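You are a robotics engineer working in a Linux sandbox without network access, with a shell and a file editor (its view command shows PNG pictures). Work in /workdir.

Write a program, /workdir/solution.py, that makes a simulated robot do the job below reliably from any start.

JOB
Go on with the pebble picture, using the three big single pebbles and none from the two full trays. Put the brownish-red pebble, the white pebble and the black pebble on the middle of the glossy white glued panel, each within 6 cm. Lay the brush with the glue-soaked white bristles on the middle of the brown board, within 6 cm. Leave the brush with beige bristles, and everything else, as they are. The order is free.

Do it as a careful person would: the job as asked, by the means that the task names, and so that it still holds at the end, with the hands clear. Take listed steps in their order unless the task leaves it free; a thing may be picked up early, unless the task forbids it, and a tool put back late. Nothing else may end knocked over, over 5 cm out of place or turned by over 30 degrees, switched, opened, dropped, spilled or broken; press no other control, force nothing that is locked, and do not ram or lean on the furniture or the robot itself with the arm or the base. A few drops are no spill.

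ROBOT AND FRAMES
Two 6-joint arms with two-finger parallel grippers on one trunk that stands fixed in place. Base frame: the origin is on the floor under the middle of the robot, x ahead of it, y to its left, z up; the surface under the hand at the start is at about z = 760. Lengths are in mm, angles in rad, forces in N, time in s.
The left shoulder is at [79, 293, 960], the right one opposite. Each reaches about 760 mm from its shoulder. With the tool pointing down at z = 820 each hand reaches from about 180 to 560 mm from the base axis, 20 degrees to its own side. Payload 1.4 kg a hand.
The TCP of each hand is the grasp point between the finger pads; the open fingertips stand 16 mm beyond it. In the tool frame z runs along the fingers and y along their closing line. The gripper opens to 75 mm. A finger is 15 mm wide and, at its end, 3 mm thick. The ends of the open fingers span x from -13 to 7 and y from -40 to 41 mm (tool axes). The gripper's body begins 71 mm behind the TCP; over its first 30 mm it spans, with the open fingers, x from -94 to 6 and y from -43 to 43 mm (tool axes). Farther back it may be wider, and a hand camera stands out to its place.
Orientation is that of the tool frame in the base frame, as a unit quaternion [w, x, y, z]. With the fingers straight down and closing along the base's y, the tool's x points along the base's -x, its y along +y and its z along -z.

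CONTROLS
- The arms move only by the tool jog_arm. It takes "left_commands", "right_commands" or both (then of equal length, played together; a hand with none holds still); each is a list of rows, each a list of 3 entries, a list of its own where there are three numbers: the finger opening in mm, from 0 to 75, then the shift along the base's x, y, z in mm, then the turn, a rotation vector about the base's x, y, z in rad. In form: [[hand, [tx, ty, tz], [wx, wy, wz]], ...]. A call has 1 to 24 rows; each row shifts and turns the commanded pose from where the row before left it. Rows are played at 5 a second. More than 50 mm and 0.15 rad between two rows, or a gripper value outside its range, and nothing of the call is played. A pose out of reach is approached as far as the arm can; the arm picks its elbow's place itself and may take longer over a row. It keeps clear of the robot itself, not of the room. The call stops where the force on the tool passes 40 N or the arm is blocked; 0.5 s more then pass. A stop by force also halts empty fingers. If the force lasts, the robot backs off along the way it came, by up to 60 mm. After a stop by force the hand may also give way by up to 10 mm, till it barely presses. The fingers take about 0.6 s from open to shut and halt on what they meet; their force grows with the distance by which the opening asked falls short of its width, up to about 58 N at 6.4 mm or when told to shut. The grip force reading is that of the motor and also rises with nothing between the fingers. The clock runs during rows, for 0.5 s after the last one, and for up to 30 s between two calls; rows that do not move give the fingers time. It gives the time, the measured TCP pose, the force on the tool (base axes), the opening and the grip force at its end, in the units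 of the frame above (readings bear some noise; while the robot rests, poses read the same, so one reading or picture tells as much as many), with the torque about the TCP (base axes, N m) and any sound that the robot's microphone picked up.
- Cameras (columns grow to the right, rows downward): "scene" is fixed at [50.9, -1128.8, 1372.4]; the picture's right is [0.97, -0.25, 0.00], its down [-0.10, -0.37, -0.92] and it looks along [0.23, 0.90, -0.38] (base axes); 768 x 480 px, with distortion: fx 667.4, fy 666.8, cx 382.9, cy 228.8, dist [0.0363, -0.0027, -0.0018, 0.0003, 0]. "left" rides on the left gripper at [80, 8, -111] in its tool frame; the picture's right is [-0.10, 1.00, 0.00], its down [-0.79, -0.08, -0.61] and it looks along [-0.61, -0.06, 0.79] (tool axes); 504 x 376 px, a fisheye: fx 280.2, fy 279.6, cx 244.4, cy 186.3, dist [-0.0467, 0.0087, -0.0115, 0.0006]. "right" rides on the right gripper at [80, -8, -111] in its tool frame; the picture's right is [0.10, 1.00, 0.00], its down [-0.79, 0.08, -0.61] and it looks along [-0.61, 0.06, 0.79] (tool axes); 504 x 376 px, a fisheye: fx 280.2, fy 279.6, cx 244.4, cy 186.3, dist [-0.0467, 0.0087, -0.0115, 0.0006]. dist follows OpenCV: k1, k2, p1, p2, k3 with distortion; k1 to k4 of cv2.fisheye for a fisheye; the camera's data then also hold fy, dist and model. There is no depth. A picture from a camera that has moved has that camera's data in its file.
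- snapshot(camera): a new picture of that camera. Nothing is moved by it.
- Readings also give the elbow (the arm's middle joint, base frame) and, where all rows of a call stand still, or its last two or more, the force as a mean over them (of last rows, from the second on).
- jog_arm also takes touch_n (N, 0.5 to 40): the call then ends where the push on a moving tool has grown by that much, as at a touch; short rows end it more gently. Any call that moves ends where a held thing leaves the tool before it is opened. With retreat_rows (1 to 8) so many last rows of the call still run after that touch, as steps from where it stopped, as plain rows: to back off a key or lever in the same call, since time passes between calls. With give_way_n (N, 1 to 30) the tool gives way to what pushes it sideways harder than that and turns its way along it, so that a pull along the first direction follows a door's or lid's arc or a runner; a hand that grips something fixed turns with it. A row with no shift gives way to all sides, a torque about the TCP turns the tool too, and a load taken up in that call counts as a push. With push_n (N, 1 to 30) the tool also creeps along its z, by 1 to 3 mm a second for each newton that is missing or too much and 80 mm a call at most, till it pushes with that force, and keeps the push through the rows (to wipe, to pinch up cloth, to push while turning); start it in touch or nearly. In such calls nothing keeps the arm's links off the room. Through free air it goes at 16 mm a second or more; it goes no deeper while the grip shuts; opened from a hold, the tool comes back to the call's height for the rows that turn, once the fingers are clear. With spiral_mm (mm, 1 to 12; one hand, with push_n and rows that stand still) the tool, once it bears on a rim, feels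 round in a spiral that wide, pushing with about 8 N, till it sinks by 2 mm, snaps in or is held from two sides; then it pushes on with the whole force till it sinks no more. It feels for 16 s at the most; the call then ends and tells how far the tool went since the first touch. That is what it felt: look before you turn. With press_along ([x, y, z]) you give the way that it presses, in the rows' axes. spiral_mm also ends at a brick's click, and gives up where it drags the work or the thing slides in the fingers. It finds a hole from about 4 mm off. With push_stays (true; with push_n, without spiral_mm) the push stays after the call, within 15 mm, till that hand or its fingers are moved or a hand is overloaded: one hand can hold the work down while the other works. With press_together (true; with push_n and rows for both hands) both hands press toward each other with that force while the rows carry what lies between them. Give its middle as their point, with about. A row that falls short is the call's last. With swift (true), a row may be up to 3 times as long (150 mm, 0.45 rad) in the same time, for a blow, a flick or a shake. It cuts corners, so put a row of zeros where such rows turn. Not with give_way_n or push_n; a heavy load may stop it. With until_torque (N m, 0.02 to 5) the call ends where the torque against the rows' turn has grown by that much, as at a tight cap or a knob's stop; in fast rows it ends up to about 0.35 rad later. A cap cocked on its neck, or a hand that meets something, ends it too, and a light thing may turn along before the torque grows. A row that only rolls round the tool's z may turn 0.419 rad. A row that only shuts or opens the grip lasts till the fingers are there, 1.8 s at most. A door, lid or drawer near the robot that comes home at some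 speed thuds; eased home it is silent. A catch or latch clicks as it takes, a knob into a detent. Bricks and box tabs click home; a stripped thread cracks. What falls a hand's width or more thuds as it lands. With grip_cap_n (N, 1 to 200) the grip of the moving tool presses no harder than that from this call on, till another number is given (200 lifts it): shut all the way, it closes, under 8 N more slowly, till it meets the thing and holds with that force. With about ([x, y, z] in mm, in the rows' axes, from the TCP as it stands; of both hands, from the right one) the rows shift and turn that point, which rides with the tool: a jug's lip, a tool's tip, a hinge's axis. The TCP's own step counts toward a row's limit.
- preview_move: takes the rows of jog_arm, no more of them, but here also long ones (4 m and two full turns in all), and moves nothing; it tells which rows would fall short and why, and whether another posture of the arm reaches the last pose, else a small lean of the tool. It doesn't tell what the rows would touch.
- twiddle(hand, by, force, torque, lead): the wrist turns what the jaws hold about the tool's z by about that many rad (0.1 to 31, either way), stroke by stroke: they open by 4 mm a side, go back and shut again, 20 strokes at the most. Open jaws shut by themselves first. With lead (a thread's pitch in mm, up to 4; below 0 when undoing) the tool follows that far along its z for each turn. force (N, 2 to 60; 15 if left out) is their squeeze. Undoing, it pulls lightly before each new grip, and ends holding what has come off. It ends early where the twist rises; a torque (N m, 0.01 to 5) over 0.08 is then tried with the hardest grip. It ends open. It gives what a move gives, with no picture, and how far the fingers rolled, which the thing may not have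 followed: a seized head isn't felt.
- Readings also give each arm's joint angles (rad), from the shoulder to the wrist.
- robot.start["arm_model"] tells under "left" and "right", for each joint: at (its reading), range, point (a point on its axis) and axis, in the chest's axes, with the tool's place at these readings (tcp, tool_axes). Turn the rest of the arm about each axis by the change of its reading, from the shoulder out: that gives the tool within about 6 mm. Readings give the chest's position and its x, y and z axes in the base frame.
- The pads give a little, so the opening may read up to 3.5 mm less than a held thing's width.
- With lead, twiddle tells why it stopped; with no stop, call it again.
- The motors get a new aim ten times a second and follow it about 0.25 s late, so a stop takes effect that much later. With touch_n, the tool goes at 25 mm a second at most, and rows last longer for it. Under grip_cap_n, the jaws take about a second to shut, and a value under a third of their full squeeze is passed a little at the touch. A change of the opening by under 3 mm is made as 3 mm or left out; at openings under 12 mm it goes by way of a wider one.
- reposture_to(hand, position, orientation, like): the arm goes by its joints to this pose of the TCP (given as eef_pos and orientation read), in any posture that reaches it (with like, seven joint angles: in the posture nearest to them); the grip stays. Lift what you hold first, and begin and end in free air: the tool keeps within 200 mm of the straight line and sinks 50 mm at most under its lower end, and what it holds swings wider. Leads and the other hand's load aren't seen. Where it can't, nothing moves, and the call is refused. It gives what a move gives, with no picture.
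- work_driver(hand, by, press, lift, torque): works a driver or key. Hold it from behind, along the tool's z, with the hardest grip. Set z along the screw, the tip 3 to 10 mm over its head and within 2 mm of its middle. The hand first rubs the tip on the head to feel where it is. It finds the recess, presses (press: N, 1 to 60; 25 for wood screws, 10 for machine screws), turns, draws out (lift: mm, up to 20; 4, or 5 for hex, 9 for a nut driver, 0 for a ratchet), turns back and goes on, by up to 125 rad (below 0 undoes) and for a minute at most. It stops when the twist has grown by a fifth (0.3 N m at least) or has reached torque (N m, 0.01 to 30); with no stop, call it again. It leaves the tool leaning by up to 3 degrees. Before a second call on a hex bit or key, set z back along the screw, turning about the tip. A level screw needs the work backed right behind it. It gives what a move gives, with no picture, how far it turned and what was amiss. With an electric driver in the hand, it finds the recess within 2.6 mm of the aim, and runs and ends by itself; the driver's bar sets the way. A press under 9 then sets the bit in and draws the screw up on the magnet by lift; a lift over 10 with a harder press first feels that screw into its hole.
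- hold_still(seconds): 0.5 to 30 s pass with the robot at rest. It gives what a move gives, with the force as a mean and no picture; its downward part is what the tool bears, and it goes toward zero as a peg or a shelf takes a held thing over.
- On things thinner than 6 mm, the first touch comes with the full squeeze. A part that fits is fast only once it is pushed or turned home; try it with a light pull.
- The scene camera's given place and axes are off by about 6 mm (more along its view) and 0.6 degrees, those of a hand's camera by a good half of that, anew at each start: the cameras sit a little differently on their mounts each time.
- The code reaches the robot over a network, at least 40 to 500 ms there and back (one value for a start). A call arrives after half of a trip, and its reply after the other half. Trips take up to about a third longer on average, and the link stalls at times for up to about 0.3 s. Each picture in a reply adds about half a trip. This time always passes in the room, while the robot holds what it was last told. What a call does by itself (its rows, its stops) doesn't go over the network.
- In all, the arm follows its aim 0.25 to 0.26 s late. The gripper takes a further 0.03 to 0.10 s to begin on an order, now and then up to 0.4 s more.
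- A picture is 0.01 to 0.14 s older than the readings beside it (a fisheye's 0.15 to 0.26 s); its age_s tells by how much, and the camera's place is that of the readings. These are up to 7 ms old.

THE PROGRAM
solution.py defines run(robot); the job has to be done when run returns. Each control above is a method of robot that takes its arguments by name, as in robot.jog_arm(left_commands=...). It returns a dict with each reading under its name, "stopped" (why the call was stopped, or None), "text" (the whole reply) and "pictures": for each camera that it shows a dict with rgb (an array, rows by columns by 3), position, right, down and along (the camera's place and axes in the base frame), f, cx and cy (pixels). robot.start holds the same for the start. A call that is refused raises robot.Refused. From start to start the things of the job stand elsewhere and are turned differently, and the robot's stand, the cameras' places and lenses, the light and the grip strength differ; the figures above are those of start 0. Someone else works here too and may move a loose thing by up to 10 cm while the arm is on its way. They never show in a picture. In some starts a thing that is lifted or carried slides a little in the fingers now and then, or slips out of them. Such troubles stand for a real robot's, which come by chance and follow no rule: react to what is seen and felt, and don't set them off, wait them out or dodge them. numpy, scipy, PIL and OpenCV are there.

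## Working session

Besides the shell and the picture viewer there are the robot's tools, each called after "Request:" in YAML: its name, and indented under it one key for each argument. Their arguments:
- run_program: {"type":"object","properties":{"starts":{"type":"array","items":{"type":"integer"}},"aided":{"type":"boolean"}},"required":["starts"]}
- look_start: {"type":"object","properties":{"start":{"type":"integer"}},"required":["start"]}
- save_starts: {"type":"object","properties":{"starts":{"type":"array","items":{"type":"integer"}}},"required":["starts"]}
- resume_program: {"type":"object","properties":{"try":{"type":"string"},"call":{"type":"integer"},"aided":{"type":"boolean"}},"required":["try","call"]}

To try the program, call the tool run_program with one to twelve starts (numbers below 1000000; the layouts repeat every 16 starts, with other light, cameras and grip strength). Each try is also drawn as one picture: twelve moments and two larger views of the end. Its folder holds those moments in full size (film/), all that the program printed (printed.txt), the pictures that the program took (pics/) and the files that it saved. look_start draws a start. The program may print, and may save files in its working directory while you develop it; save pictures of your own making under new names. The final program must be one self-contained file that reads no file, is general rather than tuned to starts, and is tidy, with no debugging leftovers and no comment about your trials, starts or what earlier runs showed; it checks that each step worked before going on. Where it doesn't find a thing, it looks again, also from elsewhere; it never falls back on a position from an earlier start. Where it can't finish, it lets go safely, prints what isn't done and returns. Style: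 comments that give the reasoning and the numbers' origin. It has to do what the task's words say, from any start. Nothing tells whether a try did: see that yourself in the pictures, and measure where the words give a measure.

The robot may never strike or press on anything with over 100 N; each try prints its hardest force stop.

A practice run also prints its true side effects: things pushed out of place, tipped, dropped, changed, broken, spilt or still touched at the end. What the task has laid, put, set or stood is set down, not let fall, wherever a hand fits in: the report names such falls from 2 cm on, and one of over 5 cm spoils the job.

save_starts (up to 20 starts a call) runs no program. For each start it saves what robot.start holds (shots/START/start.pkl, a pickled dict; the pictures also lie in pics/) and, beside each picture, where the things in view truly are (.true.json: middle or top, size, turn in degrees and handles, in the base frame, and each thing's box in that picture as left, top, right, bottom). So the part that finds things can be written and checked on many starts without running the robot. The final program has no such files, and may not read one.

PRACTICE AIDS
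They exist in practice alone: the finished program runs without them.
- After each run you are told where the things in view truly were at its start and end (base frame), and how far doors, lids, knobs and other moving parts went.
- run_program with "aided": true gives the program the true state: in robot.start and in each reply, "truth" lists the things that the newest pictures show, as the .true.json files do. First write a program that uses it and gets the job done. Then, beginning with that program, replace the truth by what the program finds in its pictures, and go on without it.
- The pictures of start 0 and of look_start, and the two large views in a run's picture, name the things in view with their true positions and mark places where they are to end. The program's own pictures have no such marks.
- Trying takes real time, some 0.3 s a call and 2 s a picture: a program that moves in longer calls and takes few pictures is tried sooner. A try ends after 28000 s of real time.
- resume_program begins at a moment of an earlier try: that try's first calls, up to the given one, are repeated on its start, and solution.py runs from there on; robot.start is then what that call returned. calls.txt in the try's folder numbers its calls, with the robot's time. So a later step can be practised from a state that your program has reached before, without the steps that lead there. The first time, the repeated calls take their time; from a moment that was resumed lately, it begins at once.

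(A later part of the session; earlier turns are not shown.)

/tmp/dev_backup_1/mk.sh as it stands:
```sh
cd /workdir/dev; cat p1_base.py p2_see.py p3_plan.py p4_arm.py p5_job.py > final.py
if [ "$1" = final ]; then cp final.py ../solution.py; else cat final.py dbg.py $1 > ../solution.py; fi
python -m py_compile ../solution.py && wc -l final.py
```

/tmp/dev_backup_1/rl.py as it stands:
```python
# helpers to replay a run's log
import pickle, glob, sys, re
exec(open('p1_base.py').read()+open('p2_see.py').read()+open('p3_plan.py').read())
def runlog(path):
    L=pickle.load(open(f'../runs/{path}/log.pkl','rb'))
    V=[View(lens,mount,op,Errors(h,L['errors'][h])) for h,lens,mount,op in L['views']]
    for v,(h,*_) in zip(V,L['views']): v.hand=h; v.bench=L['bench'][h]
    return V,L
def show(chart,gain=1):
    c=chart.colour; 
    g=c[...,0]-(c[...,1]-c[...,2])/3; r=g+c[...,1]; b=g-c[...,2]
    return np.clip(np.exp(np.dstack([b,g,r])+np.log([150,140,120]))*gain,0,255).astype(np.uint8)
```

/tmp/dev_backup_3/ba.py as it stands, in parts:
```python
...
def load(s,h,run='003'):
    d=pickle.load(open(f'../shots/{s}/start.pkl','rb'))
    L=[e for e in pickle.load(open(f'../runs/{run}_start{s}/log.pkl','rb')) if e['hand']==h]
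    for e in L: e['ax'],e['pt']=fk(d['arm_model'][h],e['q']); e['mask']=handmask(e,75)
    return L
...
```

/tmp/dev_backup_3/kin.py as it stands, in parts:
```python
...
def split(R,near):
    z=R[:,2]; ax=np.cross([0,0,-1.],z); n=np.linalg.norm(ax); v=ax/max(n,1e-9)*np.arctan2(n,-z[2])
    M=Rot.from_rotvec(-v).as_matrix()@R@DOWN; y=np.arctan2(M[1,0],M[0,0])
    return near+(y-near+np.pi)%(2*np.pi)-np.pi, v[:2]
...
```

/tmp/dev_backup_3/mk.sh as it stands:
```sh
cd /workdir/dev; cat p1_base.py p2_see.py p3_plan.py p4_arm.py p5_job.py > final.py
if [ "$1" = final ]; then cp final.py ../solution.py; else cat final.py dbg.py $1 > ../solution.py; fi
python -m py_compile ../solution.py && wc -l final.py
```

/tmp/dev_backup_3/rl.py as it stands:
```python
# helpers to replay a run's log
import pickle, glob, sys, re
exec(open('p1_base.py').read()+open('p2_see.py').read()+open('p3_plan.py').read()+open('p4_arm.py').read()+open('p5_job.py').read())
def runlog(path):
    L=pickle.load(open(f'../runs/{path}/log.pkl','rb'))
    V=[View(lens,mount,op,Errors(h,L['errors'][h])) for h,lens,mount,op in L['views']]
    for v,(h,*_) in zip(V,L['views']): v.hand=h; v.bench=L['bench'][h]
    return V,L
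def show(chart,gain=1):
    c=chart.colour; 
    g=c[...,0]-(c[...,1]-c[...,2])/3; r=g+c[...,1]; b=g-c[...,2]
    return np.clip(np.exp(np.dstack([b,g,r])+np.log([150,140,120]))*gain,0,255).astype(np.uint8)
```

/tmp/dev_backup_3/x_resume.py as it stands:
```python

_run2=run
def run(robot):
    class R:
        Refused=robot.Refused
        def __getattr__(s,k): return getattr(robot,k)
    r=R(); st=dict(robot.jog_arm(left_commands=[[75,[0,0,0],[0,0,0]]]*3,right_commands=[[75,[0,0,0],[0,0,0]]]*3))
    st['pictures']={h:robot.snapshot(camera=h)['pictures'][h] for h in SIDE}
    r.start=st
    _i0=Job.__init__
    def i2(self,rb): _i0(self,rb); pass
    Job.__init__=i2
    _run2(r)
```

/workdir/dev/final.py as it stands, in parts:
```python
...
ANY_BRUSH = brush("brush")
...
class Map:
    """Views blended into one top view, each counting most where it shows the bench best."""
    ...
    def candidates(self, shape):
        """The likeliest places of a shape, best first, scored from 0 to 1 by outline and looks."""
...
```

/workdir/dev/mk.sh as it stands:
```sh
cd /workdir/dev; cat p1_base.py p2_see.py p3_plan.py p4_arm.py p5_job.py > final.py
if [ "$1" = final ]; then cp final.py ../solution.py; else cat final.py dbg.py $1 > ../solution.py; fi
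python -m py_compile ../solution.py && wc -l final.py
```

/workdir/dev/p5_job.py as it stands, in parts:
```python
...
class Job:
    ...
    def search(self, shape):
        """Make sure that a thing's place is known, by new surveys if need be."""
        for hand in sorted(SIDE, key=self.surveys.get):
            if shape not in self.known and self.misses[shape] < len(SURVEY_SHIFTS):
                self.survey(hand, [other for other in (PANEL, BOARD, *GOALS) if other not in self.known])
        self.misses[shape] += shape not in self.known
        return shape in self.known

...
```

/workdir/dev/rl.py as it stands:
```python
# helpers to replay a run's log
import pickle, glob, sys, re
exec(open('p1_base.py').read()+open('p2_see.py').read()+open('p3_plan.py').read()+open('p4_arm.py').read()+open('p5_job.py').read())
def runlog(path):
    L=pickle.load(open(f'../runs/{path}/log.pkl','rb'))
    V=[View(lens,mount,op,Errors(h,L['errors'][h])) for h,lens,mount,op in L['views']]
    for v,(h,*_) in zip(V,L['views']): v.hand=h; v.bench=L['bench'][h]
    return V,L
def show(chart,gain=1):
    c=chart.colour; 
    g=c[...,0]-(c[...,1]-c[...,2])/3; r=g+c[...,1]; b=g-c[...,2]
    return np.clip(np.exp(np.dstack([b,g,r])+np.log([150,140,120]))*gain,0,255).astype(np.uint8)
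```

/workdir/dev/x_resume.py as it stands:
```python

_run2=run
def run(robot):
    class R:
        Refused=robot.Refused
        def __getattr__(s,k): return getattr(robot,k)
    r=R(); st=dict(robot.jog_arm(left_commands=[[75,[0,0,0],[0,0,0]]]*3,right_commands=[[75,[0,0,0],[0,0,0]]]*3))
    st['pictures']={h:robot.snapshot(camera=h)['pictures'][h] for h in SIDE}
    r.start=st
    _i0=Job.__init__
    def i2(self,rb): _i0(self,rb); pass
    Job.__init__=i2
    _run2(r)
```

```bash
cd /workdir; cat dev/p5_job.py
```

```text
# ---------------------------------------------------------------------------------------------
# The job

GOALS = {RED: PANEL, WHITE: PANEL, BLACK: PANEL, BRUSH: BOARD}
ON_GOAL = 50.0          # the job's 60, less the error of measuring it
TRUST = 0.13            # about what a thing's score loses when a third of it is hidden
# Poses (x, y, z, yaw, pitch) of the left hand for its survey; the right hand's are mirrored. The
# first three look along the beam, which would hide the near strip from any other side; the rest
# differ in height, reach and turn, so that each joint's error shows.
SURVEY = [(300, 330, 985, -1.57, 0), (300, 170, 985, -1.57, 0), (290, 20, 965, -1.57, 0), (330, 130, 980, 0, 0),
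          (430, 130, 890, 0, 0), (470, 170, 890, -1.7, 0), (490, 120, 880, -0.4, 0.3)]
SURVEY_AREA = {"left": (140, 770, -280, 560), "right": (140, 770, -520, 280)}     # what each sees sharply
SURVEY_SHIFTS = [(0, 0, 0), (-25, 45, -25), (15, -30, -30)]     # a new survey looks from elsewhere
PARKED = (300, 400, 980)        # high and to its own side, out of the other arm's way
FREE_AIR = 880.0                # from this height of the TCP on, the hand is over everything in reach


def flat(position):
    return complex(position[0], position[1])


def surroundings(thing, margin):
    reach = thing.shape.radius + margin
    return thing.spot.real - reach, thing.spot.real + reach, thing.spot.imag - reach, thing.spot.imag + reach


def nearer_hand(spot):
    return "left" if spot.imag > 0 else "right"


@dataclass
class Plan:
    hand: str
    grip: tuple             # position and orientation
    release: tuple
    detour: bool            # the release is only at a place where the other hand can take over
    cost: float


class Job:
    def __init__(self, robot):
        self.arms = {hand: Arm(robot, hand) for hand in SIDE}
        self.known = {}                             # shape: where it was last seen or left
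        self.surveys = {hand: 0 for hand in SIDE}
        self.misses = Counter()                     # shape: the searches that didn't find it
        self.handled = {}                           # shape: where a hand last had it, and may have tipped it
        self.clutter = {}                           # hand: the points that it saw
        self.bad_grips = []                         # (the thing's spot, pose, what it costs from now on)

    # ---- looking

    def rise(self, arm):
        if arm.position[2] < FREE_AIR - 10:
            arm.travel([*arm.position[:2], FREE_AIR], arm.orientation)

    def park(self, arm):
        place = np.array(PARKED) * [1, SIDE[arm.hand], 1]
        for _ in range(3):
            if np.linalg.norm(arm.position - place) > 40:
                self.rise(arm)
                arm.travel(place, TOOL_DOWN)

    def use(self, hand):
        """That arm, once the other one is out of its way."""
        self.park(self.arms["left" if hand == "right" else "right"])
        return self.arms[hand]

    def ground_at(self, spot):
        on_plate = any(self.known[plate].covers(spot) for plate in (PANEL, BOARD) if plate in self.known)
        return PLATE_TOP if on_plate else BENCH

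    def obstacles(self, but):
        things = [thing for shape, thing in self.known.items() if shape is not but]
        return Obstacles(things, np.concatenate(list(self.clutter.values())))

    def sight(self, arm, shape, views, area, ground, trust=0.0):
        """Where views show a thing, or None. Trust is added to the score of its known place. Over
        200 from where a hand had it (100 for a push, 100 for a roll) a look-alike is the likelier."""
        def merit(found):
            stayed = trust and abs(found.spot - self.known[shape].spot) < 20
            strayed = shape in self.handled and abs(found.spot - self.handled[shape]) > 200
            return found.score + trust * stayed - TRUST * strayed

        def best(area, ground):
            found = find(shape, views, arm.bench, area, ground, self.known.get(BRUSH), shape in self.handled)
            return max((f for f in found if merit(f) > shape.sure), key=merit, default=None)

        thing = best(area, ground)
        # What it lies on decides the plane of the map.
        if thing and shape in GOALS and self.ground_at(thing.spot) != ground:
            thing = best(surroundings(thing, 30), self.ground_at(thing.spot)) or thing
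        return thing

    def recognise(self, arm, shape, views, trust):
        """Find a known thing again, within the 100 that someone may have moved it, and note its place."""
        before = self.known[shape]
        if thing := self.sight(arm, shape, views, surroundings(before, 125), before.ground, trust):
            self.known[shape] = thing
        return thing

    def survey(self, hand, shapes):
        """Photograph the bench, learn the hand's errors from it, and find these shapes."""
        arm, side, views = self.use(hand), SIDE[hand], []
        shift = SURVEY_SHIFTS[self.surveys[hand] % len(SURVEY_SHIFTS)]
        self.surveys[hand] += 1
        self.rise(arm)
        arm.set_jaws(OPEN)
        for *position, yaw, pitch in SURVEY:
            arm.travel(np.add(position, shift) * [1, side, 1], attitude(yaw * side, pitch))
            views.append(arm.look())
        if not arm.calibrated:
            arm.errors, agreeing = calibrate(hand, views)
            arm.calibrated = agreeing > 50          # four corner pairs for each of the 13 unknowns
            arm.bench = bench_colour(views)
            self.clutter[hand] = Map(views, WORK_AREA, BENCH + 10, 2, arm.bench).clutter()
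        for shape in shapes:
            thing = self.sight(arm, shape, views, SURVEY_AREA[hand], BENCH)
            if thing and (shape not in self.known or thing.score > self.known[shape].score):
                self.known[shape] = thing

    def inspect(self, arm, shape, like=None):
        """Look closely where a thing should be, from up to three sides. Returns it, or None.
        The plates and what lies on them get the benefit of the doubt: a plate is never seen whole
        from one side, and the white pebble hardly stands out from the white panel."""
        views, trust = [], TRUST * (self.ground_at(self.known[shape].spot) == PLATE_TOP)
        poses = plan_look(arm.hand, self.known[shape], arm.orientation if like is None else like)
        arm.set_jaws(OPEN)
        while len(views) < 3 and (i := poses.best()) is not None:
            arm.travel(*poses.pose(i))
            views.append(arm.look())
            seen = self.recognise(arm, shape, views[-1:], trust)
            if seen or (len(views) > 1 and (seen := self.recognise(arm, shape, views, trust))):
                return seen
            poses.cost[angles_between(poses.orientation, poses.orientation[i]) < 0.9] = np.inf
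        # Glare can burn out half of the white panel; the other half still shows that it has stayed.
        if shape is PANEL and views and (seen := self.recognise(arm, shape, views, 3 * TRUST)):
            return seen
        del self.known[shape]
        return None

    def search(self, shape):
        """Make sure that a thing's place is known, by new surveys if need be."""
        for hand in sorted(SIDE, key=self.surveys.get):
            if shape not in self.known and self.misses[shape] < len(SURVEY_SHIFTS):
                self.survey(hand, [other for other in (PANEL, BOARD, *GOALS) if other not in self.known])
        self.misses[shape] += shape not in self.known
        return shape in self.known

    # ---- deciding

    def on_goal(self, shape):
        thing, goal = self.known.get(shape), self.known.get(GOALS[shape])
        return bool(thing and goal) and abs(thing.spot - goal.spot) < ON_GOAL

    def failures_at(self, spot):
        return [(pose, price) for place, pose, price in self.bad_grips if abs(place - spot) < 12]

    def aim(self, hand, shape):
        """The brush goes to the very middle. The pebbles go to a triangle 28 from it, which
        leaves room for the fingers; its far corners come first, so that none is reached over."""
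        middle = self.known[GOALS[shape]].spot
        if shape is BRUSH:
            return middle
        outward = np.exp(1j * azimuth(hand, [middle.real, middle.imag]))
        others = [self.known[other].spot for other in PEBBLES if other is not shape and other in self.known]
        places = middle + 28 * outward * np.exp(1j * np.radians([60, -60, 180, 120, -120, 0]))
        return max(places, key=lambda place: min([abs(place - other) for other in others] + [40]))

    def meeting_place(self, shape, obstacles):
        """A free spot between the arms, for a thing that no hand can both take and deliver."""
        places = grid(280, 380, -60, 60, 20)
        heights = obstacles.near(places[:, None] + ellipse(*[2 * shape.radius] * 2), 30).max(1)
        return places[np.lexsort((abs(places.imag), heights))[0]]

    def plan(self, shape, hands):
        """The cheapest Plan, or None."""
        thing, obstacles, plans = self.known[shape], self.obstacles(shape), []
        for detour in (False, True):
            for hand in hands:
                aim = self.meeting_place(shape, obstacles) if detour else self.aim(hand, shape)
                grips, grip_pitch = plan_grip(hand, thing, obstacles)
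                for pose, price in self.failures_at(thing.spot):
                    grips.cost += price * grips.likeness(*pose)
                releases, release_pitch = plan_release(hand, thing, aim, self.ground_at(aim), obstacles)
                # A pebble may be set down tilted; the long brush has to stay level.
                for pitches in PITCHES[:, None] if shape is BRUSH else [PITCHES]:
                    grip_cost = np.where(np.isin(grip_pitch, pitches), grips.cost, np.inf)
                    release_cost = np.where(np.isin(release_pitch, pitches), releases.cost, np.inf)
                    plans.append(Plan(hand, grips.pose(grip_cost.argmin()), releases.pose(release_cost.argmin()),
                                      detour, grip_cost.min() + release_cost.min()))
            best = min(plans, key=lambda plan: plan.cost)
            if np.isfinite(best.cost):
                return best
        return None

    # ---- handling

    def take(self, arm, shape, position, orientation):
        """Grip a thing from above and lift it. False, with the hand open again, if that failed."""
        thing, price = self.known[shape], 6
        if arm.travel(above(position), orientation, stride=25):
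            # A last look: it may have been moved while the hand came down. Up to 8 mm or
            # 0.15 rad the planned grip still fits.
            if seen := self.recognise(arm, shape, [arm.look()], TRUST):
                shift = seen.spot - thing.spot
                if abs(shift) > 8 or (shape is BRUSH and abs(wrap(seen.yaw - thing.yaw)) > 0.15):
                    return False
                position = position + [shift.real, shift.imag, 0]
            # A first miss says nothing against the grip: if the thing is then found in the same
            # place again, it was only too close or too hidden to be recognised.
            missed_before = any(earlier == 0 for _, earlier in self.failures_at(thing.spot))
            if not (seen or missed_before):
                price = 0
            elif self.grip(arm, shape, position):
                arm.move(above(position, LIFT + 4), orientation, stride=12)
                if arm.holding:
                    return True
        self.bad_grips.append((thing.spot, (position, orientation), price))
        self.let_go(arm)
        return False

    def grip(self, arm, shape, position):
        """The ground is felt for, as its height is known to 5 mm only; but where a finger could
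        meet the glued panel, the pictures' height has to do. An earlier touch means that a finger
        has come down on something or, if other grips end the same way, that the height is off."""
        self.handled[shape] = spot = self.known[shape].spot
        too_high = position[2] - tip_gap(shape) + 5.5 + 2 * min(len(self.failures_at(spot)), 2)
        if PANEL in self.known and self.known[PANEL].covers(flat(position), 35):
            arm.ease_down(position[2], position)
            if arm.position[2] > too_high + 2:      # it stops at the first doubt, 2 mm sooner
                return False
        elif arm.sink(position[2], 12, position) and arm.position[2] < too_high:
            # A leaning hand touches with one corner of one fingertip. The middle of the other
            # one grips 6 along the tool's x and 35 along its y from there, and so is higher.
            higher = abs(arm.orientation[2, :2]) @ [6, 35]
            arm.hover(position, max(tip_gap(shape) - higher, 0.7))
        else:
            return False
        arm.set_jaws(0)
        low, high = (4, 22) if shape is BRUSH else (8, 33)      # least and greatest width, less the pads' give
        return low < arm.opening < high

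    def let_go(self, arm):
        """Open just enough to clear what is between the fingers, and rise."""
        arm.set_jaws(max(arm.jaws, min(max(arm.opening, 20) + 14, OPEN)))
        arm.move(above(arm.position, LIFT + 4), arm.orientation, stride=12)

    def carry(self, arm, shape, position, orientation):
        """Bring a held thing over a pose, low unless clutter is in the way. False if it didn't get there."""
        stops = [(above(position), orientation)]
        way = np.linspace(flat(arm.position), flat(position), 60)
        if self.obstacles(shape).near(way, 20).max() >= CLUTTER_TOP:
            height = CLUTTER_TOP + LIFT + 4         # the load hangs 20 below the TCP
            stops = [([*arm.position[:2], height], arm.orientation), ([*position[:2], height], orientation)] + stops
        for _ in range(3):
            if arm.holding and all(arm.travel(*stop, stride=25) for stop in stops):
                return arm.holding
            arm.wait()
        return False

    def deliver(self, arm, shape, release, grip):
        """Set a held thing down at the release or, if the way is blocked, where it was taken.
        Wherever it ends, by a slip too, its likely place is noted."""
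        arrived = self.carry(arm, shape, *release)
        if arm.holding:
            if not arrived:
                self.carry(arm, shape, *grip)
            arm.ease_down(release[0][2] if arrived else grip[0][2])
        self.handled[shape] = spot = flat(arm.position + 8 * arm.orientation[:, 2])
        yaw = self.known[shape].yaw + Rotation.from_matrix(arm.orientation @ grip[1].T).as_rotvec()[2]
        self.known[shape] = Found(shape, spot, yaw, 0, self.ground_at(spot))
        self.let_go(arm)

    def move(self, shape):
        """One attempt to bring a thing to its goal."""
        hands = [hand for hand, arm in self.arms.items() if arm.calibrated]
        if not (hands and self.search(shape) and self.search(GOALS[shape])) or self.on_goal(shape):
            return
        if not (plan := self.plan(shape, hands)):
            del self.known[shape]       # out of reach as it was seen; a new survey may see it better
            return
        arm, expected = self.use(plan.hand), self.known[shape].spot
        if not (plan.detour or self.inspect(arm, GOALS[shape], plan.release[1])):
            return
        seen = self.inspect(arm, shape, plan.grip[1])
        # A thing that has been moved is seen at a slant; the next attempt looks at it squarely.
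        if not seen or abs(seen.spot - expected) > 25:
            return
        arm.set_jaws(jaw_opening(shape))
        for _ in range(25):             # a preview moves nothing, so many grips can be asked about
            if not (plan := self.plan(shape, [arm.hand])):
                return
            if arm.can_come_down(*plan.grip):
                if self.take(arm, shape, *plan.grip):
                    self.deliver(arm, shape, plan.release, plan.grip)
                    self.inspect(arm, shape)
                return
            self.bad_grips.append((seen.spot, plan.grip, 12))

    def run(self):
        """Up to three rounds of five attempts a thing: a slip or a moved thing costs one or two."""
        for hand, arm in self.arms.items():
            while not arm.calibrated and self.surveys[hand] < len(SURVEY_SHIFTS):
                self.survey(hand, [PANEL, BOARD, *GOALS])
        for _ in range(3):
            for shape in GOALS:
                for _ in range(5):
                    if not self.on_goal(shape):
                        self.move(shape)
            # A later step, or someone else, may have shifted what was done earlier.
            for goal in (BOARD, PANEL):
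                if self.search(goal):
                    arm = self.use(nearer_hand(self.known[goal].spot))
                    for shape in [goal] + [s for s in GOALS if GOALS[s] is goal and self.on_goal(s)]:
                        self.inspect(arm, shape)
            if all(map(self.on_goal, GOALS)):
                break
        for arm in self.arms.values():
            self.park(arm)


def run(robot):
    """Do the job. Every attempt ends with the hand open and raised, so giving up is safe too."""
    job = Job(robot)
    job.run()
    for shape, goal in GOALS.items():
        if not job.on_goal(shape):
            print(f"Not done: the {shape.name} was not seen on the middle of the {goal.name}.")
```

```bash
cd /workdir; ls runs/033_start3014 runs/033_start3014/film | head -40; cat dev/d26.py; cat dev/d27.py; cat dev/dbg.py; ls runs | tail -50 | tr '\n' ' '
```

```text
runs/033_start3014:
calls.txt
film
film.png
pics
printed.txt
solution.py

runs/033_start3014/film:
00_0s.png
01_30s.png
02_70s.png
03_109s.png
04_137s.png
05_177s.png
06_237s.png
07_293s.png
08_368s.png
09_467s.png
10_579s.png
11_714s.png
exec(open('rl.py').read())
import os,sys
for d in sorted(sum([glob.glob('../runs/'+p) for p in sys.argv[1:]],[])):
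    V,L=runlog(os.path.basename(d)); out=[]
    for vs in [V[:7],V[7:14]]:
        ar=SURVEY_AREA[vs[0].hand]
        for sh in PEBBLES+(BRUSH,):
            c=find(sh,vs,vs[0].bench,ar,BENCH,None,True)
            if not c: continue
            c=[c[0]]+[x for x in c[1:] if abs(x.spot-c[0].spot)>30 and x.score>.5][:2]
            if len(c)>1 or .5<c[0].score<.75: out.append('%s %s'%(vs[0].hand[0],sh.name[:3])+''.join('(%d %d %.2f%s)'%(x.spot.real,x.spot.imag,x.score,'E'*x.on_edge) for x in c))
    print(d[8:],*out,flush=True)
import sys
src=open('final.py').read()
if len(sys.argv)>1: src=src.replace("[5, -10, 18, -25]",sys.argv[1])
exec(src)
ob=Obstacles([],np.array([700+0j]))
for y in (270,160):
    print('y',y,'yaw',*['%4d'%a for a in range(0,360,15)])
    for x in range(120,221,10):
        row=[]
        for a in range(0,360,15):
            P,pitch=plan_grip('left',Found(BRUSH,x+1j*y,np.radians(a),1),ob)
            row.append('%4.0f'%P.cost.min() if np.isfinite(P.cost.min()) else '   .')
        print('x',x,'   ',*row)


# ======== debugging wrapper (development only)
import pickle, time
_LOG=open('log.txt','w'); _V=[]; _T=[0.]; _N=[0]
def _w(*a):
    print('%6.1f #%3d'%(_T[0],_N[0]),*a,file=_LOG); _LOG.flush()
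def _ang(R):
    y,p,r=Rotation.from_matrix(R@TOOL_DOWN).as_euler('ZYX',degrees=True); return '(%d %d %d)'%(round(y),round(-p),round(r))
_f=lambda v:'['+' '.join('%.1f'%x for x in v)+']'
_note=Arm._note
def _n(self,reply):
    _note(self,reply); _T[0]=reply['clock']; self.force=reply[self.hand+'_force']; self.gf=reply[self.hand+'_grip_force']
    if reply['stopped']: _w('     stop',self.hand,reply['stopped']); _E.append('STOP:'+reply['stopped'][:70])
    for k in reply:
        if 'sound' in k or 'hear' in k: _w('     SOUND',reply[k])
Arm._note=_n
def _wrapm(name):
    fn=getattr(Arm,name)
    def g(self,*a,**k):
        n=_N[0]; r=fn(self,*a,**k)
        if n==_N[0]: return r
        extra='dz %.1f'%(self.position[2]-a[0]) if name in('sink','ease_down') else '' if name=='relax' else 'err '+_f(self.position-a[0]) if name!='set_jaws' else str(a[0])
        _w('   ',self.hand[0],name,extra,'n',_N[0]-n,'->',r,_f(self.position),_ang(self.orientation),'op %.1f gf %.0f'%(self.opening,self.gf),'lead',_f(self.lead)); return r
    setattr(Arm,name,g)
for _m in('move','sink','ease_down','hover','set_jaws','can_come_down','relax'): _wrapm(_m)
_TR=[]; _st=Arm._step
def _s2(self,rise,over=None):
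    r=_st(self,rise,over); _TR.append((self.position[2],self.lead[2],self.force[2])); return r
Arm._step=_s2
_ed=Arm.ease_down
def _e2(self,height,over=None):
    _TR.clear(); r=_ed(self,height,over); _w('    TRACE',' '.join('%.1f/%.1f'%(z-height,l) for z,l,f in _TR[-11:])); return r
Arm.ease_down=_e2
_look=Arm.look
def _l(self):
    v=_look(self); _V.append((self.hand,v)); _w('    look',len(_V)-1); return v
Arm.look=_l
_find=find
def find(shape,views,bench,area,ground,gb,tp):
    r=_find(shape,views,bench,area,ground,gb,tp); around=None if area in SURVEY_AREA.values() else complex(area[0]+area[1],area[2]+area[3])/2
    _w('  find',shape.name,[i for i,(h,v) in enumerate(_V) if any(v is u for u in views)],ground,None if around is None else np.round(around),'=>',*(['%.1f %.1f yaw %d'%(r[0].spot.real,r[0].spot.imag,np.degrees(r[0].yaw)),*['(%d %d %.2f)'%(c.spot.real,c.spot.imag,c.score) for c in r[1:] if c.score>max(.5,r[0].score-.2) and abs(c.spot-r[0].spot)>30][:1],'EDGE'*r[0].on_edge,'score %.2f'%r[0].score] if r else [None])); return r
def _wrapj(name):
    fn=getattr(Job,name)
    def g(self,*a,**k):
        _w(name.upper(),*[x.name if isinstance(x,Shape) else x if isinstance(x,str) else '' for x in a]); r=fn(self,*a,**k)
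        if name=='take' and not r: _w('TAKE FAILED'); _E.append('takefail:'+a[1].name[:9])
        if name=='carry' and not r: _w('CARRY FAILED'); _E.append('carryfail:'+a[1].name[:5])
        if name=='inspect' and not r: _w('INSPECT FAILED'); _E.append('unseen:'+a[1].name[:9])
        if name in('move','survey'): _E.append(name[0]+':'+(a[0].name[:5] if name=='move' else a[0][0]))
        return r
    setattr(Job,name,g)
_E=[]
for _m in('survey','inspect','take','deliver','move','carry'): _wrapj(_m)
_init=Job.__init__; _J=[]
def _i(self,robot): _init(self,robot); _J.append(self)
Job.__init__=_i
_run=run
class _R:
    def __init__(s,r): s._r=r; s.start=r.start; s.Refused=r.Refused
    def __getattr__(s,k):
        def g(**kw):
            _N[0]+=1
            try: r=getattr(s._r,k)(**kw)
            except s.Refused as e: _w('REFUSED',e); _E.append('REFUSED'); raise
            for line in r['text'].splitlines():
                if any(w in line.lower() for w in('sound','thud','heard','short','slid','slip')): _w('     TEXT',line[:200])
            return r
        return g
def run(robot):
    try: _run(_R(robot))
    finally:
        J=_J[0]
        pickle.dump(dict(views=[(h,v.lens,v.mount,v.opening) for h,v in _V],errors={h:a.errors.values for h,a in J.arms.items()},bench={h:a.bench for h,a in J.arms.items()},
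            known={s.name:(t.spot,t.yaw,t.score,t.ground) for s,t in J.known.items()}),open('log.pkl','wb'))
        print(' '.join(_E),'t=%d'%_T[0])
024_start1006 024_start1007 025_start1008 025_start1009 025_start1010 025_start1011 025_start1012 025_start1013 025_start1014 025_start1015 026_start1010 026_start1026 026_start1042 027_start1010 028_start1010 029_start1010 029_start1034 029_start1035 029_start1036 029_start1037 029_start1058 029_start1074 029_start1090 029_start1106 030_start2000 030_start2001 030_start2002 030_start2003 030_start2004 030_start2005 030_start2006 030_start2007 031_start2008 031_start2009 031_start2010 031_start2011 031_start2012 031_start2013 031_start2014 031_start2015 032_start2011 032_start2015 033_start3008 033_start3009 033_start3010 033_start3011 033_start3012 033_start3013 033_start3014 033_start3015 
```

View /workdir/runs/033_start3014/film.png

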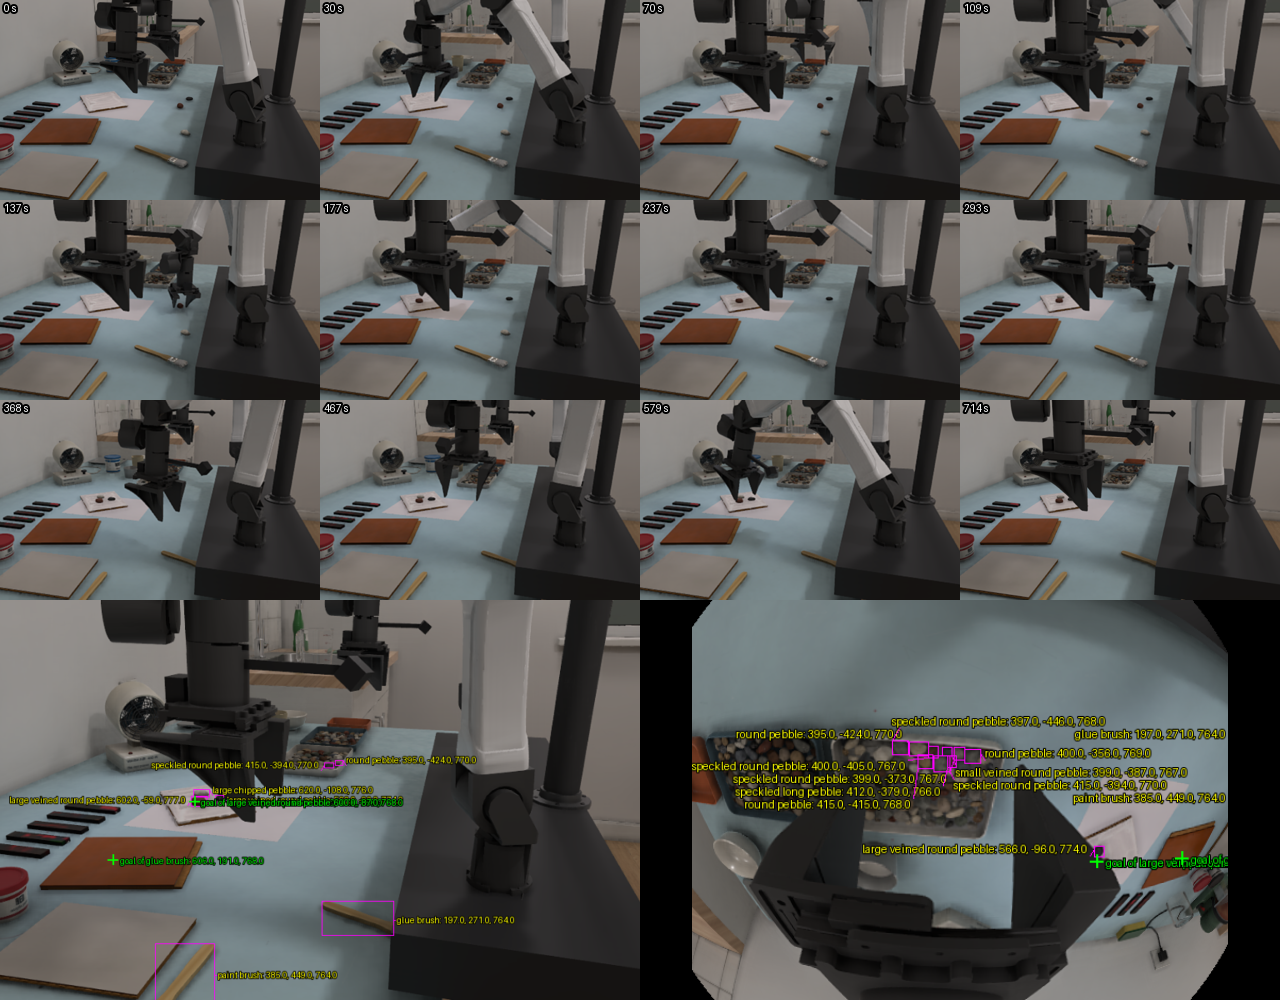

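```bash
cd /workdir; cat runs/033_start3014/printed.txt; sed -n 220,250p runs/033_start3014/calls.txt | cut -c1-160; ls runs/033_start3014/pics | wc -l; bash dev/mk.sh x_resume.py
```

```text
Not done: the glue brush was not seen on the middle of the brown board.
220 337.7 s snapshot
221 338.1 s snapshot
222 342.1 s jog_arm
223 342.4 s snapshot
224 342.9 s snapshot
225 346.4 s jog_arm
226 347.5 s jog_arm
227 348.0 s preview_move
228 350.3 s jog_arm
229 350.6 s snapshot
230 351.1 s snapshot
231 353.0 s jog_arm
232 354.0 s jog_arm
233 356.1 s jog_arm
234 357.6 s jog_arm
235 358.7 s jog_arm
236 362.5 s jog_arm
237 362.9 s snapshot
238 363.4 s snapshot
239 367.7 s jog_arm
240 368.0 s snapshot
241 368.5 s snapshot
242 372.7 s jog_arm
243 373.1 s snapshot
244 373.5 s snapshot
245 380.3 s jog_arm
246 381.6 s jog_arm
247 381.9 s snapshot
248 382.4 s snapshot
249 385.6 s jog_arm
250 385.9 s snapshot
366
1332 final.py
```

Request:
resume_program:
  try: "033_start3014"
  call: 236

```text
start 3014: the program ran to its end; ended at 814 s after 238 calls; force stops 0; side effects: none; picture: runs/034_start3014/film.png
truly, at the start (base frame, mm): large veined round pebble middle [285.0, -106.0, 768.0], turned 109.0 degrees; glued panel top [600.0, -87.0, 768.0], turned 39.0 degrees; large chipped pebble middle [229.0, 115.0, 767.0], turned -175.0 degrees; large veined round pebble middle [263.0, -201.0, 766.0], turned -154.0 degrees; glue brush middle [278.0, 260.0, 764.0], turned 159.0 degrees; brown board top [606.0, 191.0, 768.0], turned -75.0 degrees; painted board middle [601.0, 190.0, 764.0], turned -75.0 degrees; veined round pebble middle [391.0, -340.0, 767.0], turned 66.0 degrees; chipped pebble middle [406.0, -340.0, 768.0], turned 111.0 degrees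; large angular pebble middle [429.0, -341.0, 771.0], turned -136.0 degrees; round pebble middle [400.0, -356.0, 769.0], turned -29.0 degrees; paper sheet middle [550.0, -50.0, 760.0], its own corners [[402.0, 55.0, 760.0], [401.0, -155.0, 761.0], [698.0, -155.0, 760.0], [699.0, 55.0, 760.0]], 100% lying open; bare panel middle [515.0, 400.0, 764.0], turned -88.0 degrees; paint brush middle [385.0, 449.0, 764.0], turned 88.0 degrees; veined angular pebble middle [418.0, -364.0, 767.0], turned 40.0 degrees; angular pebble middle [447.0, -350.0, 768.0], turned 112.0 degrees
truly, at the end (base frame, mm): large veined round pebble middle [602.0, -59.0, 777.0], turned 7.0 degrees; glued panel top [600.0, -87.0, 768.0], turned 39.0 degrees; large chipped pebble middle [620.0, -108.0, 776.0], turned -145.0 degrees; large veined round pebble middle [566.0, -96.0, 774.0], turned -162.0 degrees; glue brush middle [197.0, 271.0, 764.0], turned 160.0 degrees; brown board top [606.0, 191.0, 768.0], turned -75.0 degrees; paint brush middle [385.0, 449.0, 764.0], turned 88.0 degrees; round pebble middle [395.0, -424.0, 770.0], turned 125.0 degrees; speckled round pebble middle [400.0, -405.0, 767.0], turned 147.0 degrees; small veined round pebble middle [399.0, -387.0, 767.0], turned -80.0 degrees; speckled round pebble middle [399.0, -373.0, 767.0], turned -142.0 degrees; speckled round pebble middle [397.0, -446.0, 768.0], turned -159.0 degrees; round pebble middle [400.0, -356.0, 769.0], turned -29.0 degrees; speckled round pebble middle [415.0, -394.0, 770.0], turned -163.0 degrees; round pebble middle [415.0, -415.0, 768.0], turned -149.0 degrees; speckled long pebble middle [412.0, -379.0, 766.0], turned 34.0 degrees
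Not done: the glue brush was not seen on the middle of the brown board.
s:l s:r s:l s:r m:glue  s:l s:r m:glue  s:l s:r m:glue  m:glue  m:glue  m:glue  m:glue  m:glue  m:glue  m:glue  m:glue  m:glue  m:glue  m:glue  m:glue  t=814
```

```bash
cd /workdir/dev; export OMP_NUM_THREADS=1; grep -n "find glue\|SURVEY" ../runs/034_start3014/log.txt | head -20
cat > d28.py <<'E'
exec(open('rl.py').read())
V,L=runlog('034_start3014')
ims=[]
for k in (0,14,28):
    vs=V[k:k+7]
    ch=Map(vs,(80,340,150,400),766,1.25,vs[0].bench)
    im=show(ch)*ch.seen[...,None]
    im=cv2.resize(im.astype(np.uint8),None,fx=2,fy=2)
    ims.append(im)
    print(vs[0].hand,[(np.round(c.spot),round(np.degrees(c.yaw)),round(c.score,2)) for c in ch.candidates(ANY_BRUSH)])
cv2.imwrite('/tmp/a.png',np.hstack(ims))
E
python d28.py
```

```text
1: 364.0 #  0 SURVEY left 
16: 400.0 # 22   find glued panel [0, 1, 2, 3, 4, 5, 6] 760.0 None => 596.2 -85.8 yaw 129  score 0.87
24: 400.0 # 22   find glue brush [0, 1, 2, 3, 4, 5, 6] 760.0 None => None
25: 400.0 # 22 SURVEY right 
41: 457.9 # 44   find glued panel [7, 8, 9, 10, 11, 12, 13] 760.0 None => 592.7 -93.6 yaw 127  score 0.89
49: 457.9 # 44   find glue brush [7, 8, 9, 10, 11, 12, 13] 760.0 None => None
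51: 457.9 # 44 SURVEY left 
67: 512.4 # 66   find glue brush [14, 15, 16, 17, 18, 19, 20] 760.0 None => None
68: 512.4 # 66 SURVEY right 
85: 553.7 # 89   find glue brush [21, 22, 23, 24, 25, 26, 27] 760.0 None => None
87: 553.7 # 89 SURVEY left 
104: 594.5 #112   find glue brush [28, 29, 30, 31, 32, 33, 34] 760.0 None => 382.5 447.5 yaw 88  score 0.02
105: 594.5 #112 SURVEY right 
122: 636.2 #135   find glue brush [35, 36, 37, 38, 39, 40, 41] 760.0 None => None
124: 636.2 #135 SURVEY left 
141: 677.4 #158   find glue brush [42, 43, 44, 45, 46, 47, 48] 760.0 None => 385.0 447.5 yaw 88  score 0.00
142: 677.4 #158 SURVEY right 
158: 717.3 #180   find glue brush [49, 50, 51, 52, 53, 54, 55] 760.0 None => None
170: 736.4 #188   find glued panel [57] 760.0 (593-94j) => 591.0 -91.1 yaw 127  score 0.86
198: 766.7 #206   find glued panel [62] 760.0 (591-91j) => 591.2 -90.4 yaw 127  score 0.86
left [(np.complex128(225+258j), 341, 0.1)]
left []
left [(np.complex128(218+260j), 344, 0.0)]
```

View /tmp/a.png

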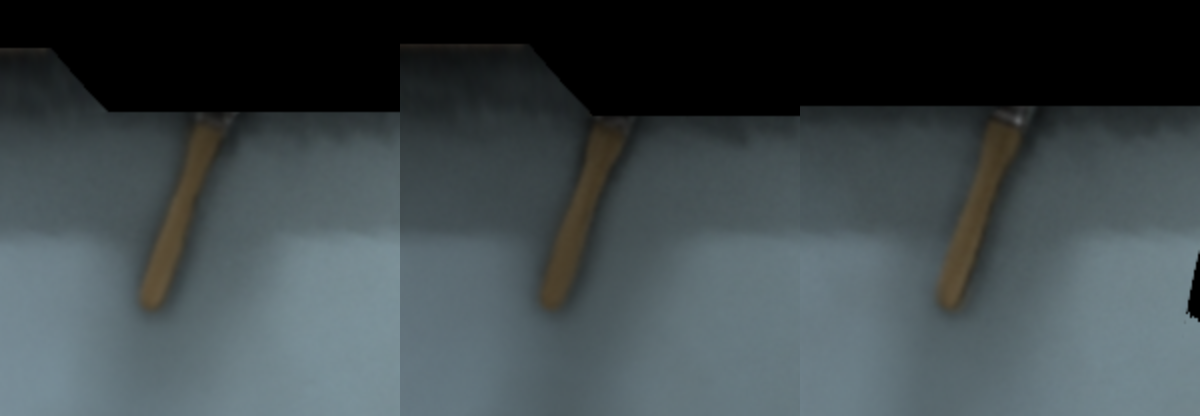

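```bash
cd /workdir; export OMP_NUM_THREADS=1; ls shots | tr '\n' ' '; python - <<'E'
import json,glob,os,numpy as np
lay={}
for d in glob.glob('shots/*'):
    s=int(os.path.basename(d))
    for f in glob.glob(d+'/pics/*.true.json'):
        j=json.load(open(f)); j=j if isinstance(j,list) else j.get('things',j)
        for t in j:
            n=t.get('name')
            if n in('glue brush','paint brush') or (n.startswith('large') and t.get('middle',[999])[0]<380 and abs(t['middle'][1])<300):
                lay.setdefault(s%16,{})[(n,tuple(t['middle'][:2]))]=t.get('turn',t.get('turned',t.get('yaw')))
print(list(t.keys()))
for k in sorted(lay): print(k,{a[0][:7]+str([int(v) for v in a[1]]):b for a,b in lay[k].items()})
E
```

```text
0 1 10 11 12 13 14 15 16 17 18 19 2 20 21 22 23 24 25 26 27 28 29 3 30 31 32 33 34 35 4 5 6 7 8 9 Traceback (most recent call last):
  File "<stdin>", line 10, in <module>
KeyError: 'middle'
```

```bash
cd /workdir; head -c 900 shots/0/pics/000_scene.true.json; ls shots/0/pics
```

```text
{"time_s": 0.0, "things": [{"name": "large veined round pebble", "centre": [320.0, -117.0, 768.0], "size": [31.0, 24.0, 17.0], "yaw": -68.0, "tilt": 0, "foot_top_z": [760.0, 777.0], "box": [378, 315, 392, 328]}, {"name": "glued panel", "top": [521.0, -152.0, 768.0], "size": [144.0, 186.0], "yaw": 137.0}, {"name": "large chipped pebble", "centre": [227.0, 85.0, 767.0], "size": [30.0, 23.0, 15.0], "yaw": -111.0, "tilt": 0, "foot_top_z": [760.0, 775.0], "box": [309, 275, 321, 286]}, {"name": "large veined round pebble", "centre": [240.0, -167.0, 766.0], "size": [31.0, 22.0, 12.0], "yaw": 148.0, "tilt": 0, "foot_top_z": [760.0, 772.0], "box": [337, 339, 356, 349]}, {"name": "glue brush", "centre": [299.0, 225.0, 764.0], "size": [165.0, 24.0, 9.0], "yaw": 142.0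, "tilt": 0, "foot_top_z": [759.0, 769.0], "box": [302, 242, 371, 258]}, {"name": "brown board", "top": [488.0, 144.0, 768.0], "size":000_left.json
000_left.png
000_left.true.json
000_right.json
000_right.png
000_right.true.json
000_scene.json
000_scene.png
000_scene.true.json
```

```bash
cd /workdir; export OMP_NUM_THREADS=1; cat > dev/lay.py <<'E'
import json,glob,os,numpy as np,pickle
lay={}
for d in glob.glob('/workdir/shots/*'):
    s=int(os.path.basename(d))
    for f in glob.glob(d+'/pics/*.true.json'):
        for t in json.load(open(f))['things']:
            n=t['name']; c=t.get('centre',t.get('top'))
            if c is None: continue
            if n in('glue brush','paint brush') or (n.startswith('large') and t['size'][0]>=29 and c[0]<380 and abs(c[1])<290):
                lay.setdefault(s%16,{})[(n,tuple(c[:2]))]=t.get('yaw')
if __name__=='__main__':
  for k in sorted(lay): print(k,*['%s(%d %d %d)'%(a[0][:7],*a[1],b) for a,b in sorted(lay[k].items())])
E
python dev/lay.py
```

```text
0 glue br(299 225 142) large c(227 85 -111) large v(240 -167 148) large v(320 -117 -68) paint b(385 399 88)
1 glue br(295 247 87) large c(341 18 102) large v(244 -175 -154) large v(360 -96 -125) paint b(385 399 88)
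2 glue br(241 160 -110) large c(305 12 -134) large v(182 -146 53) large v(250 -9 -140) paint b(385 449 88)
3 glue br(291 308 93) large c(356 56 -1) large v(226 -119 99) large v(313 -28 -154) paint b(385 449 88)
4 glue br(409 162 57) large c(372 -37 102) large v(252 -158 -155) large v(281 -29 102) paint b(435 399 88)
5 glue br(277 209 5) large c(256 72 -47) large v(356 7 126)
6 glue br(278 260 159) large c(229 115 -175) large v(263 -201 -154) large v(285 -106 109) paint b(385 449 88)
7 glue br(323 278 -130) large c(249 117 -59) large v(273 -54 81) large v(295 3 138) paint b(385 499 88)
8 glue br(327 173 -90) large c(254 51 132) large v(236 -129 102) large v(262 -289 149)
9 glue br(307 199 -155) glue br(308 199 -155) large c(291 118 -54) large v(254 -46 157) large v(370 -12 108)
10 glue br(284 262 -18) large c(203 -15 130) large v(332 17 5) large v(356 -258 112)
11 glue br(266 241 -33) large c(257 140 -117) large v(201 -250 -164) large v(314 -81 -39)
12 glue br(209 229 -83) large c(355 6 -36) large v(244 -197 -168) large v(295 -35 72) paint b(385 449 88)
13 glue br(274 295 134) large c(348 -9 -135) large v(218 -88 63) large v(260 29 -78) large v(260 30 -78)
14 glue br(226 269 -122) large c(327 91 -117) large v(269 -47 44) large v(273 -224 -144)
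15 glue br(334 189 40) large c(375 25 126)
```

```bash
cd /workdir; export OMP_NUM_THREADS=1; cat > dev/d29.py <<'E'
import glob,re,os
n=0;rows=[]
for f in sorted(glob.glob('/workdir/runs/*/log.txt')):
    run=f.split('/')[-2]; n+=1
    first={};touched=set();rep=set()
    cur=None
    for l in open(f):
        m=re.search(r'(TAKE) +(\S+ \S+)',l)
        if m and 'FAILED' not in l: cur=m.group(2)
        if cur and (' sink ' in l or ' ease_down ' in l): touched.add(cur)
        m=re.search(r'find (\S+ \S+) \[.*=> ([-\d.]+) ([-\d.]+) yaw (-?\d+).*score ([\d.]+)',l)
        if m and float(m.group(5))>.68:
            k=m.group(1);p=complex(float(m.group(2)),float(m.group(3)))
            if k not in first: first[k]=p
            elif k not in touched and k not in rep and 25<abs(p-first[k])<125:
                rep.add(k); rows.append((k,run,first[k],p))
print(n,len(rows))
seen=set()
for k,run,a,b in sorted(rows,key=lambda r:(r[0],r[3].real)):
    key=(k,run[4:])
    if key in seen: continue
    seen.add(key); print(k[:9],run[9:],'(%d %d)->(%d %d) d=%d dx=%d'%(a.real,a.imag,b.real,b.imag,abs(a-b),(b-a).real))
E
python dev/d29.py
```

```text
72 9
glue brus 2011 (266 240)->(224 207) d=53 dx=-42
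glue brus 173 (275 297)->(232 258) d=57 dx=-43
glue brus 112 (300 224)->(257 161) d=76 dx=-42
glue brus 151 (323 277)->(261 231) d=77 dx=-62
glue brus 167 (323 278)->(291 326) d=57 dx=-32
glue brus 123 (267 240)->(309 155) d=95 dx=42
glue brus 152 (327 172)->(327 228) d=55 dx=0
```

```bash
cd /workdir/dev; cat x_relay.py; cat st.sh; cp -r /workdir/dev /tmp/dev_backup_4
```

```text
_pg=plan_grip; _pr=plan_release; _FIRST={}
def plan_grip(hand,thing,obstacles):
    p,q=_pg(hand,thing,obstacles)
    if thing.shape is WHITE:
        _FIRST.setdefault('w',thing.spot)
        if hand=='right' and abs(thing.spot-_FIRST['w'])<20: p.cost[:]=np.inf
    return p,q
def plan_release(hand,thing,aim,ground,obstacles):
    p,q=_pr(hand,thing,aim,ground,obstacles)
    if thing.shape is WHITE and hand=='left' and ground>BENCH: p.cost[:]=np.inf
    return p,q
# weak finds and grip statistics of runs
for d in ../runs/$1; do echo "== $(basename $d) $(cat $d/printed.txt | tail -1 | cut -c1-200)"; 
grep -E "find" $d/log.txt | awk '{s=$NF; if (s=="None" || s+0<0.72) print}' | grep -v "\[.*,.*,.*,.*,.*\]" | cut -c1-110
python3 - $d <<'P'
import sys,re
o=[];fl=None
for l in open(sys.argv[1]+'/log.txt'):
    m=re.search(r'(sink|hover|set_jaws|relax) (\S*).*?-> (\S+) \[(\S+) (\S+) (\S+)\].*op (\S+).*lead \[(.*)\]',l)
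    if not m: continue
    k,z,x,y=m[1],float(m[6]),float(m[4]),float(m[5])
    if k=='sink': fl=z; dz=re.search(r'dz (\S+)',l)[1]; o.append(('P' if float(m[7])>30 else 'R')+dz+m[3][0])
    if k=='hover': e=re.search(r'err \[(\S+) (\S+)',l); o[-1]+=' gap%.1f xy%.1f'%(z-fl,abs(complex(float(e[1]),float(e[2])))); p=complex(x,y)
    if k=='set_jaws' and m[2]=='0': o[-1]+=' >%.1f mv%.1f op%s'%(z-fl,abs(complex(x,y)-p),m[7])
print(' | '.join(o))
P
done
```

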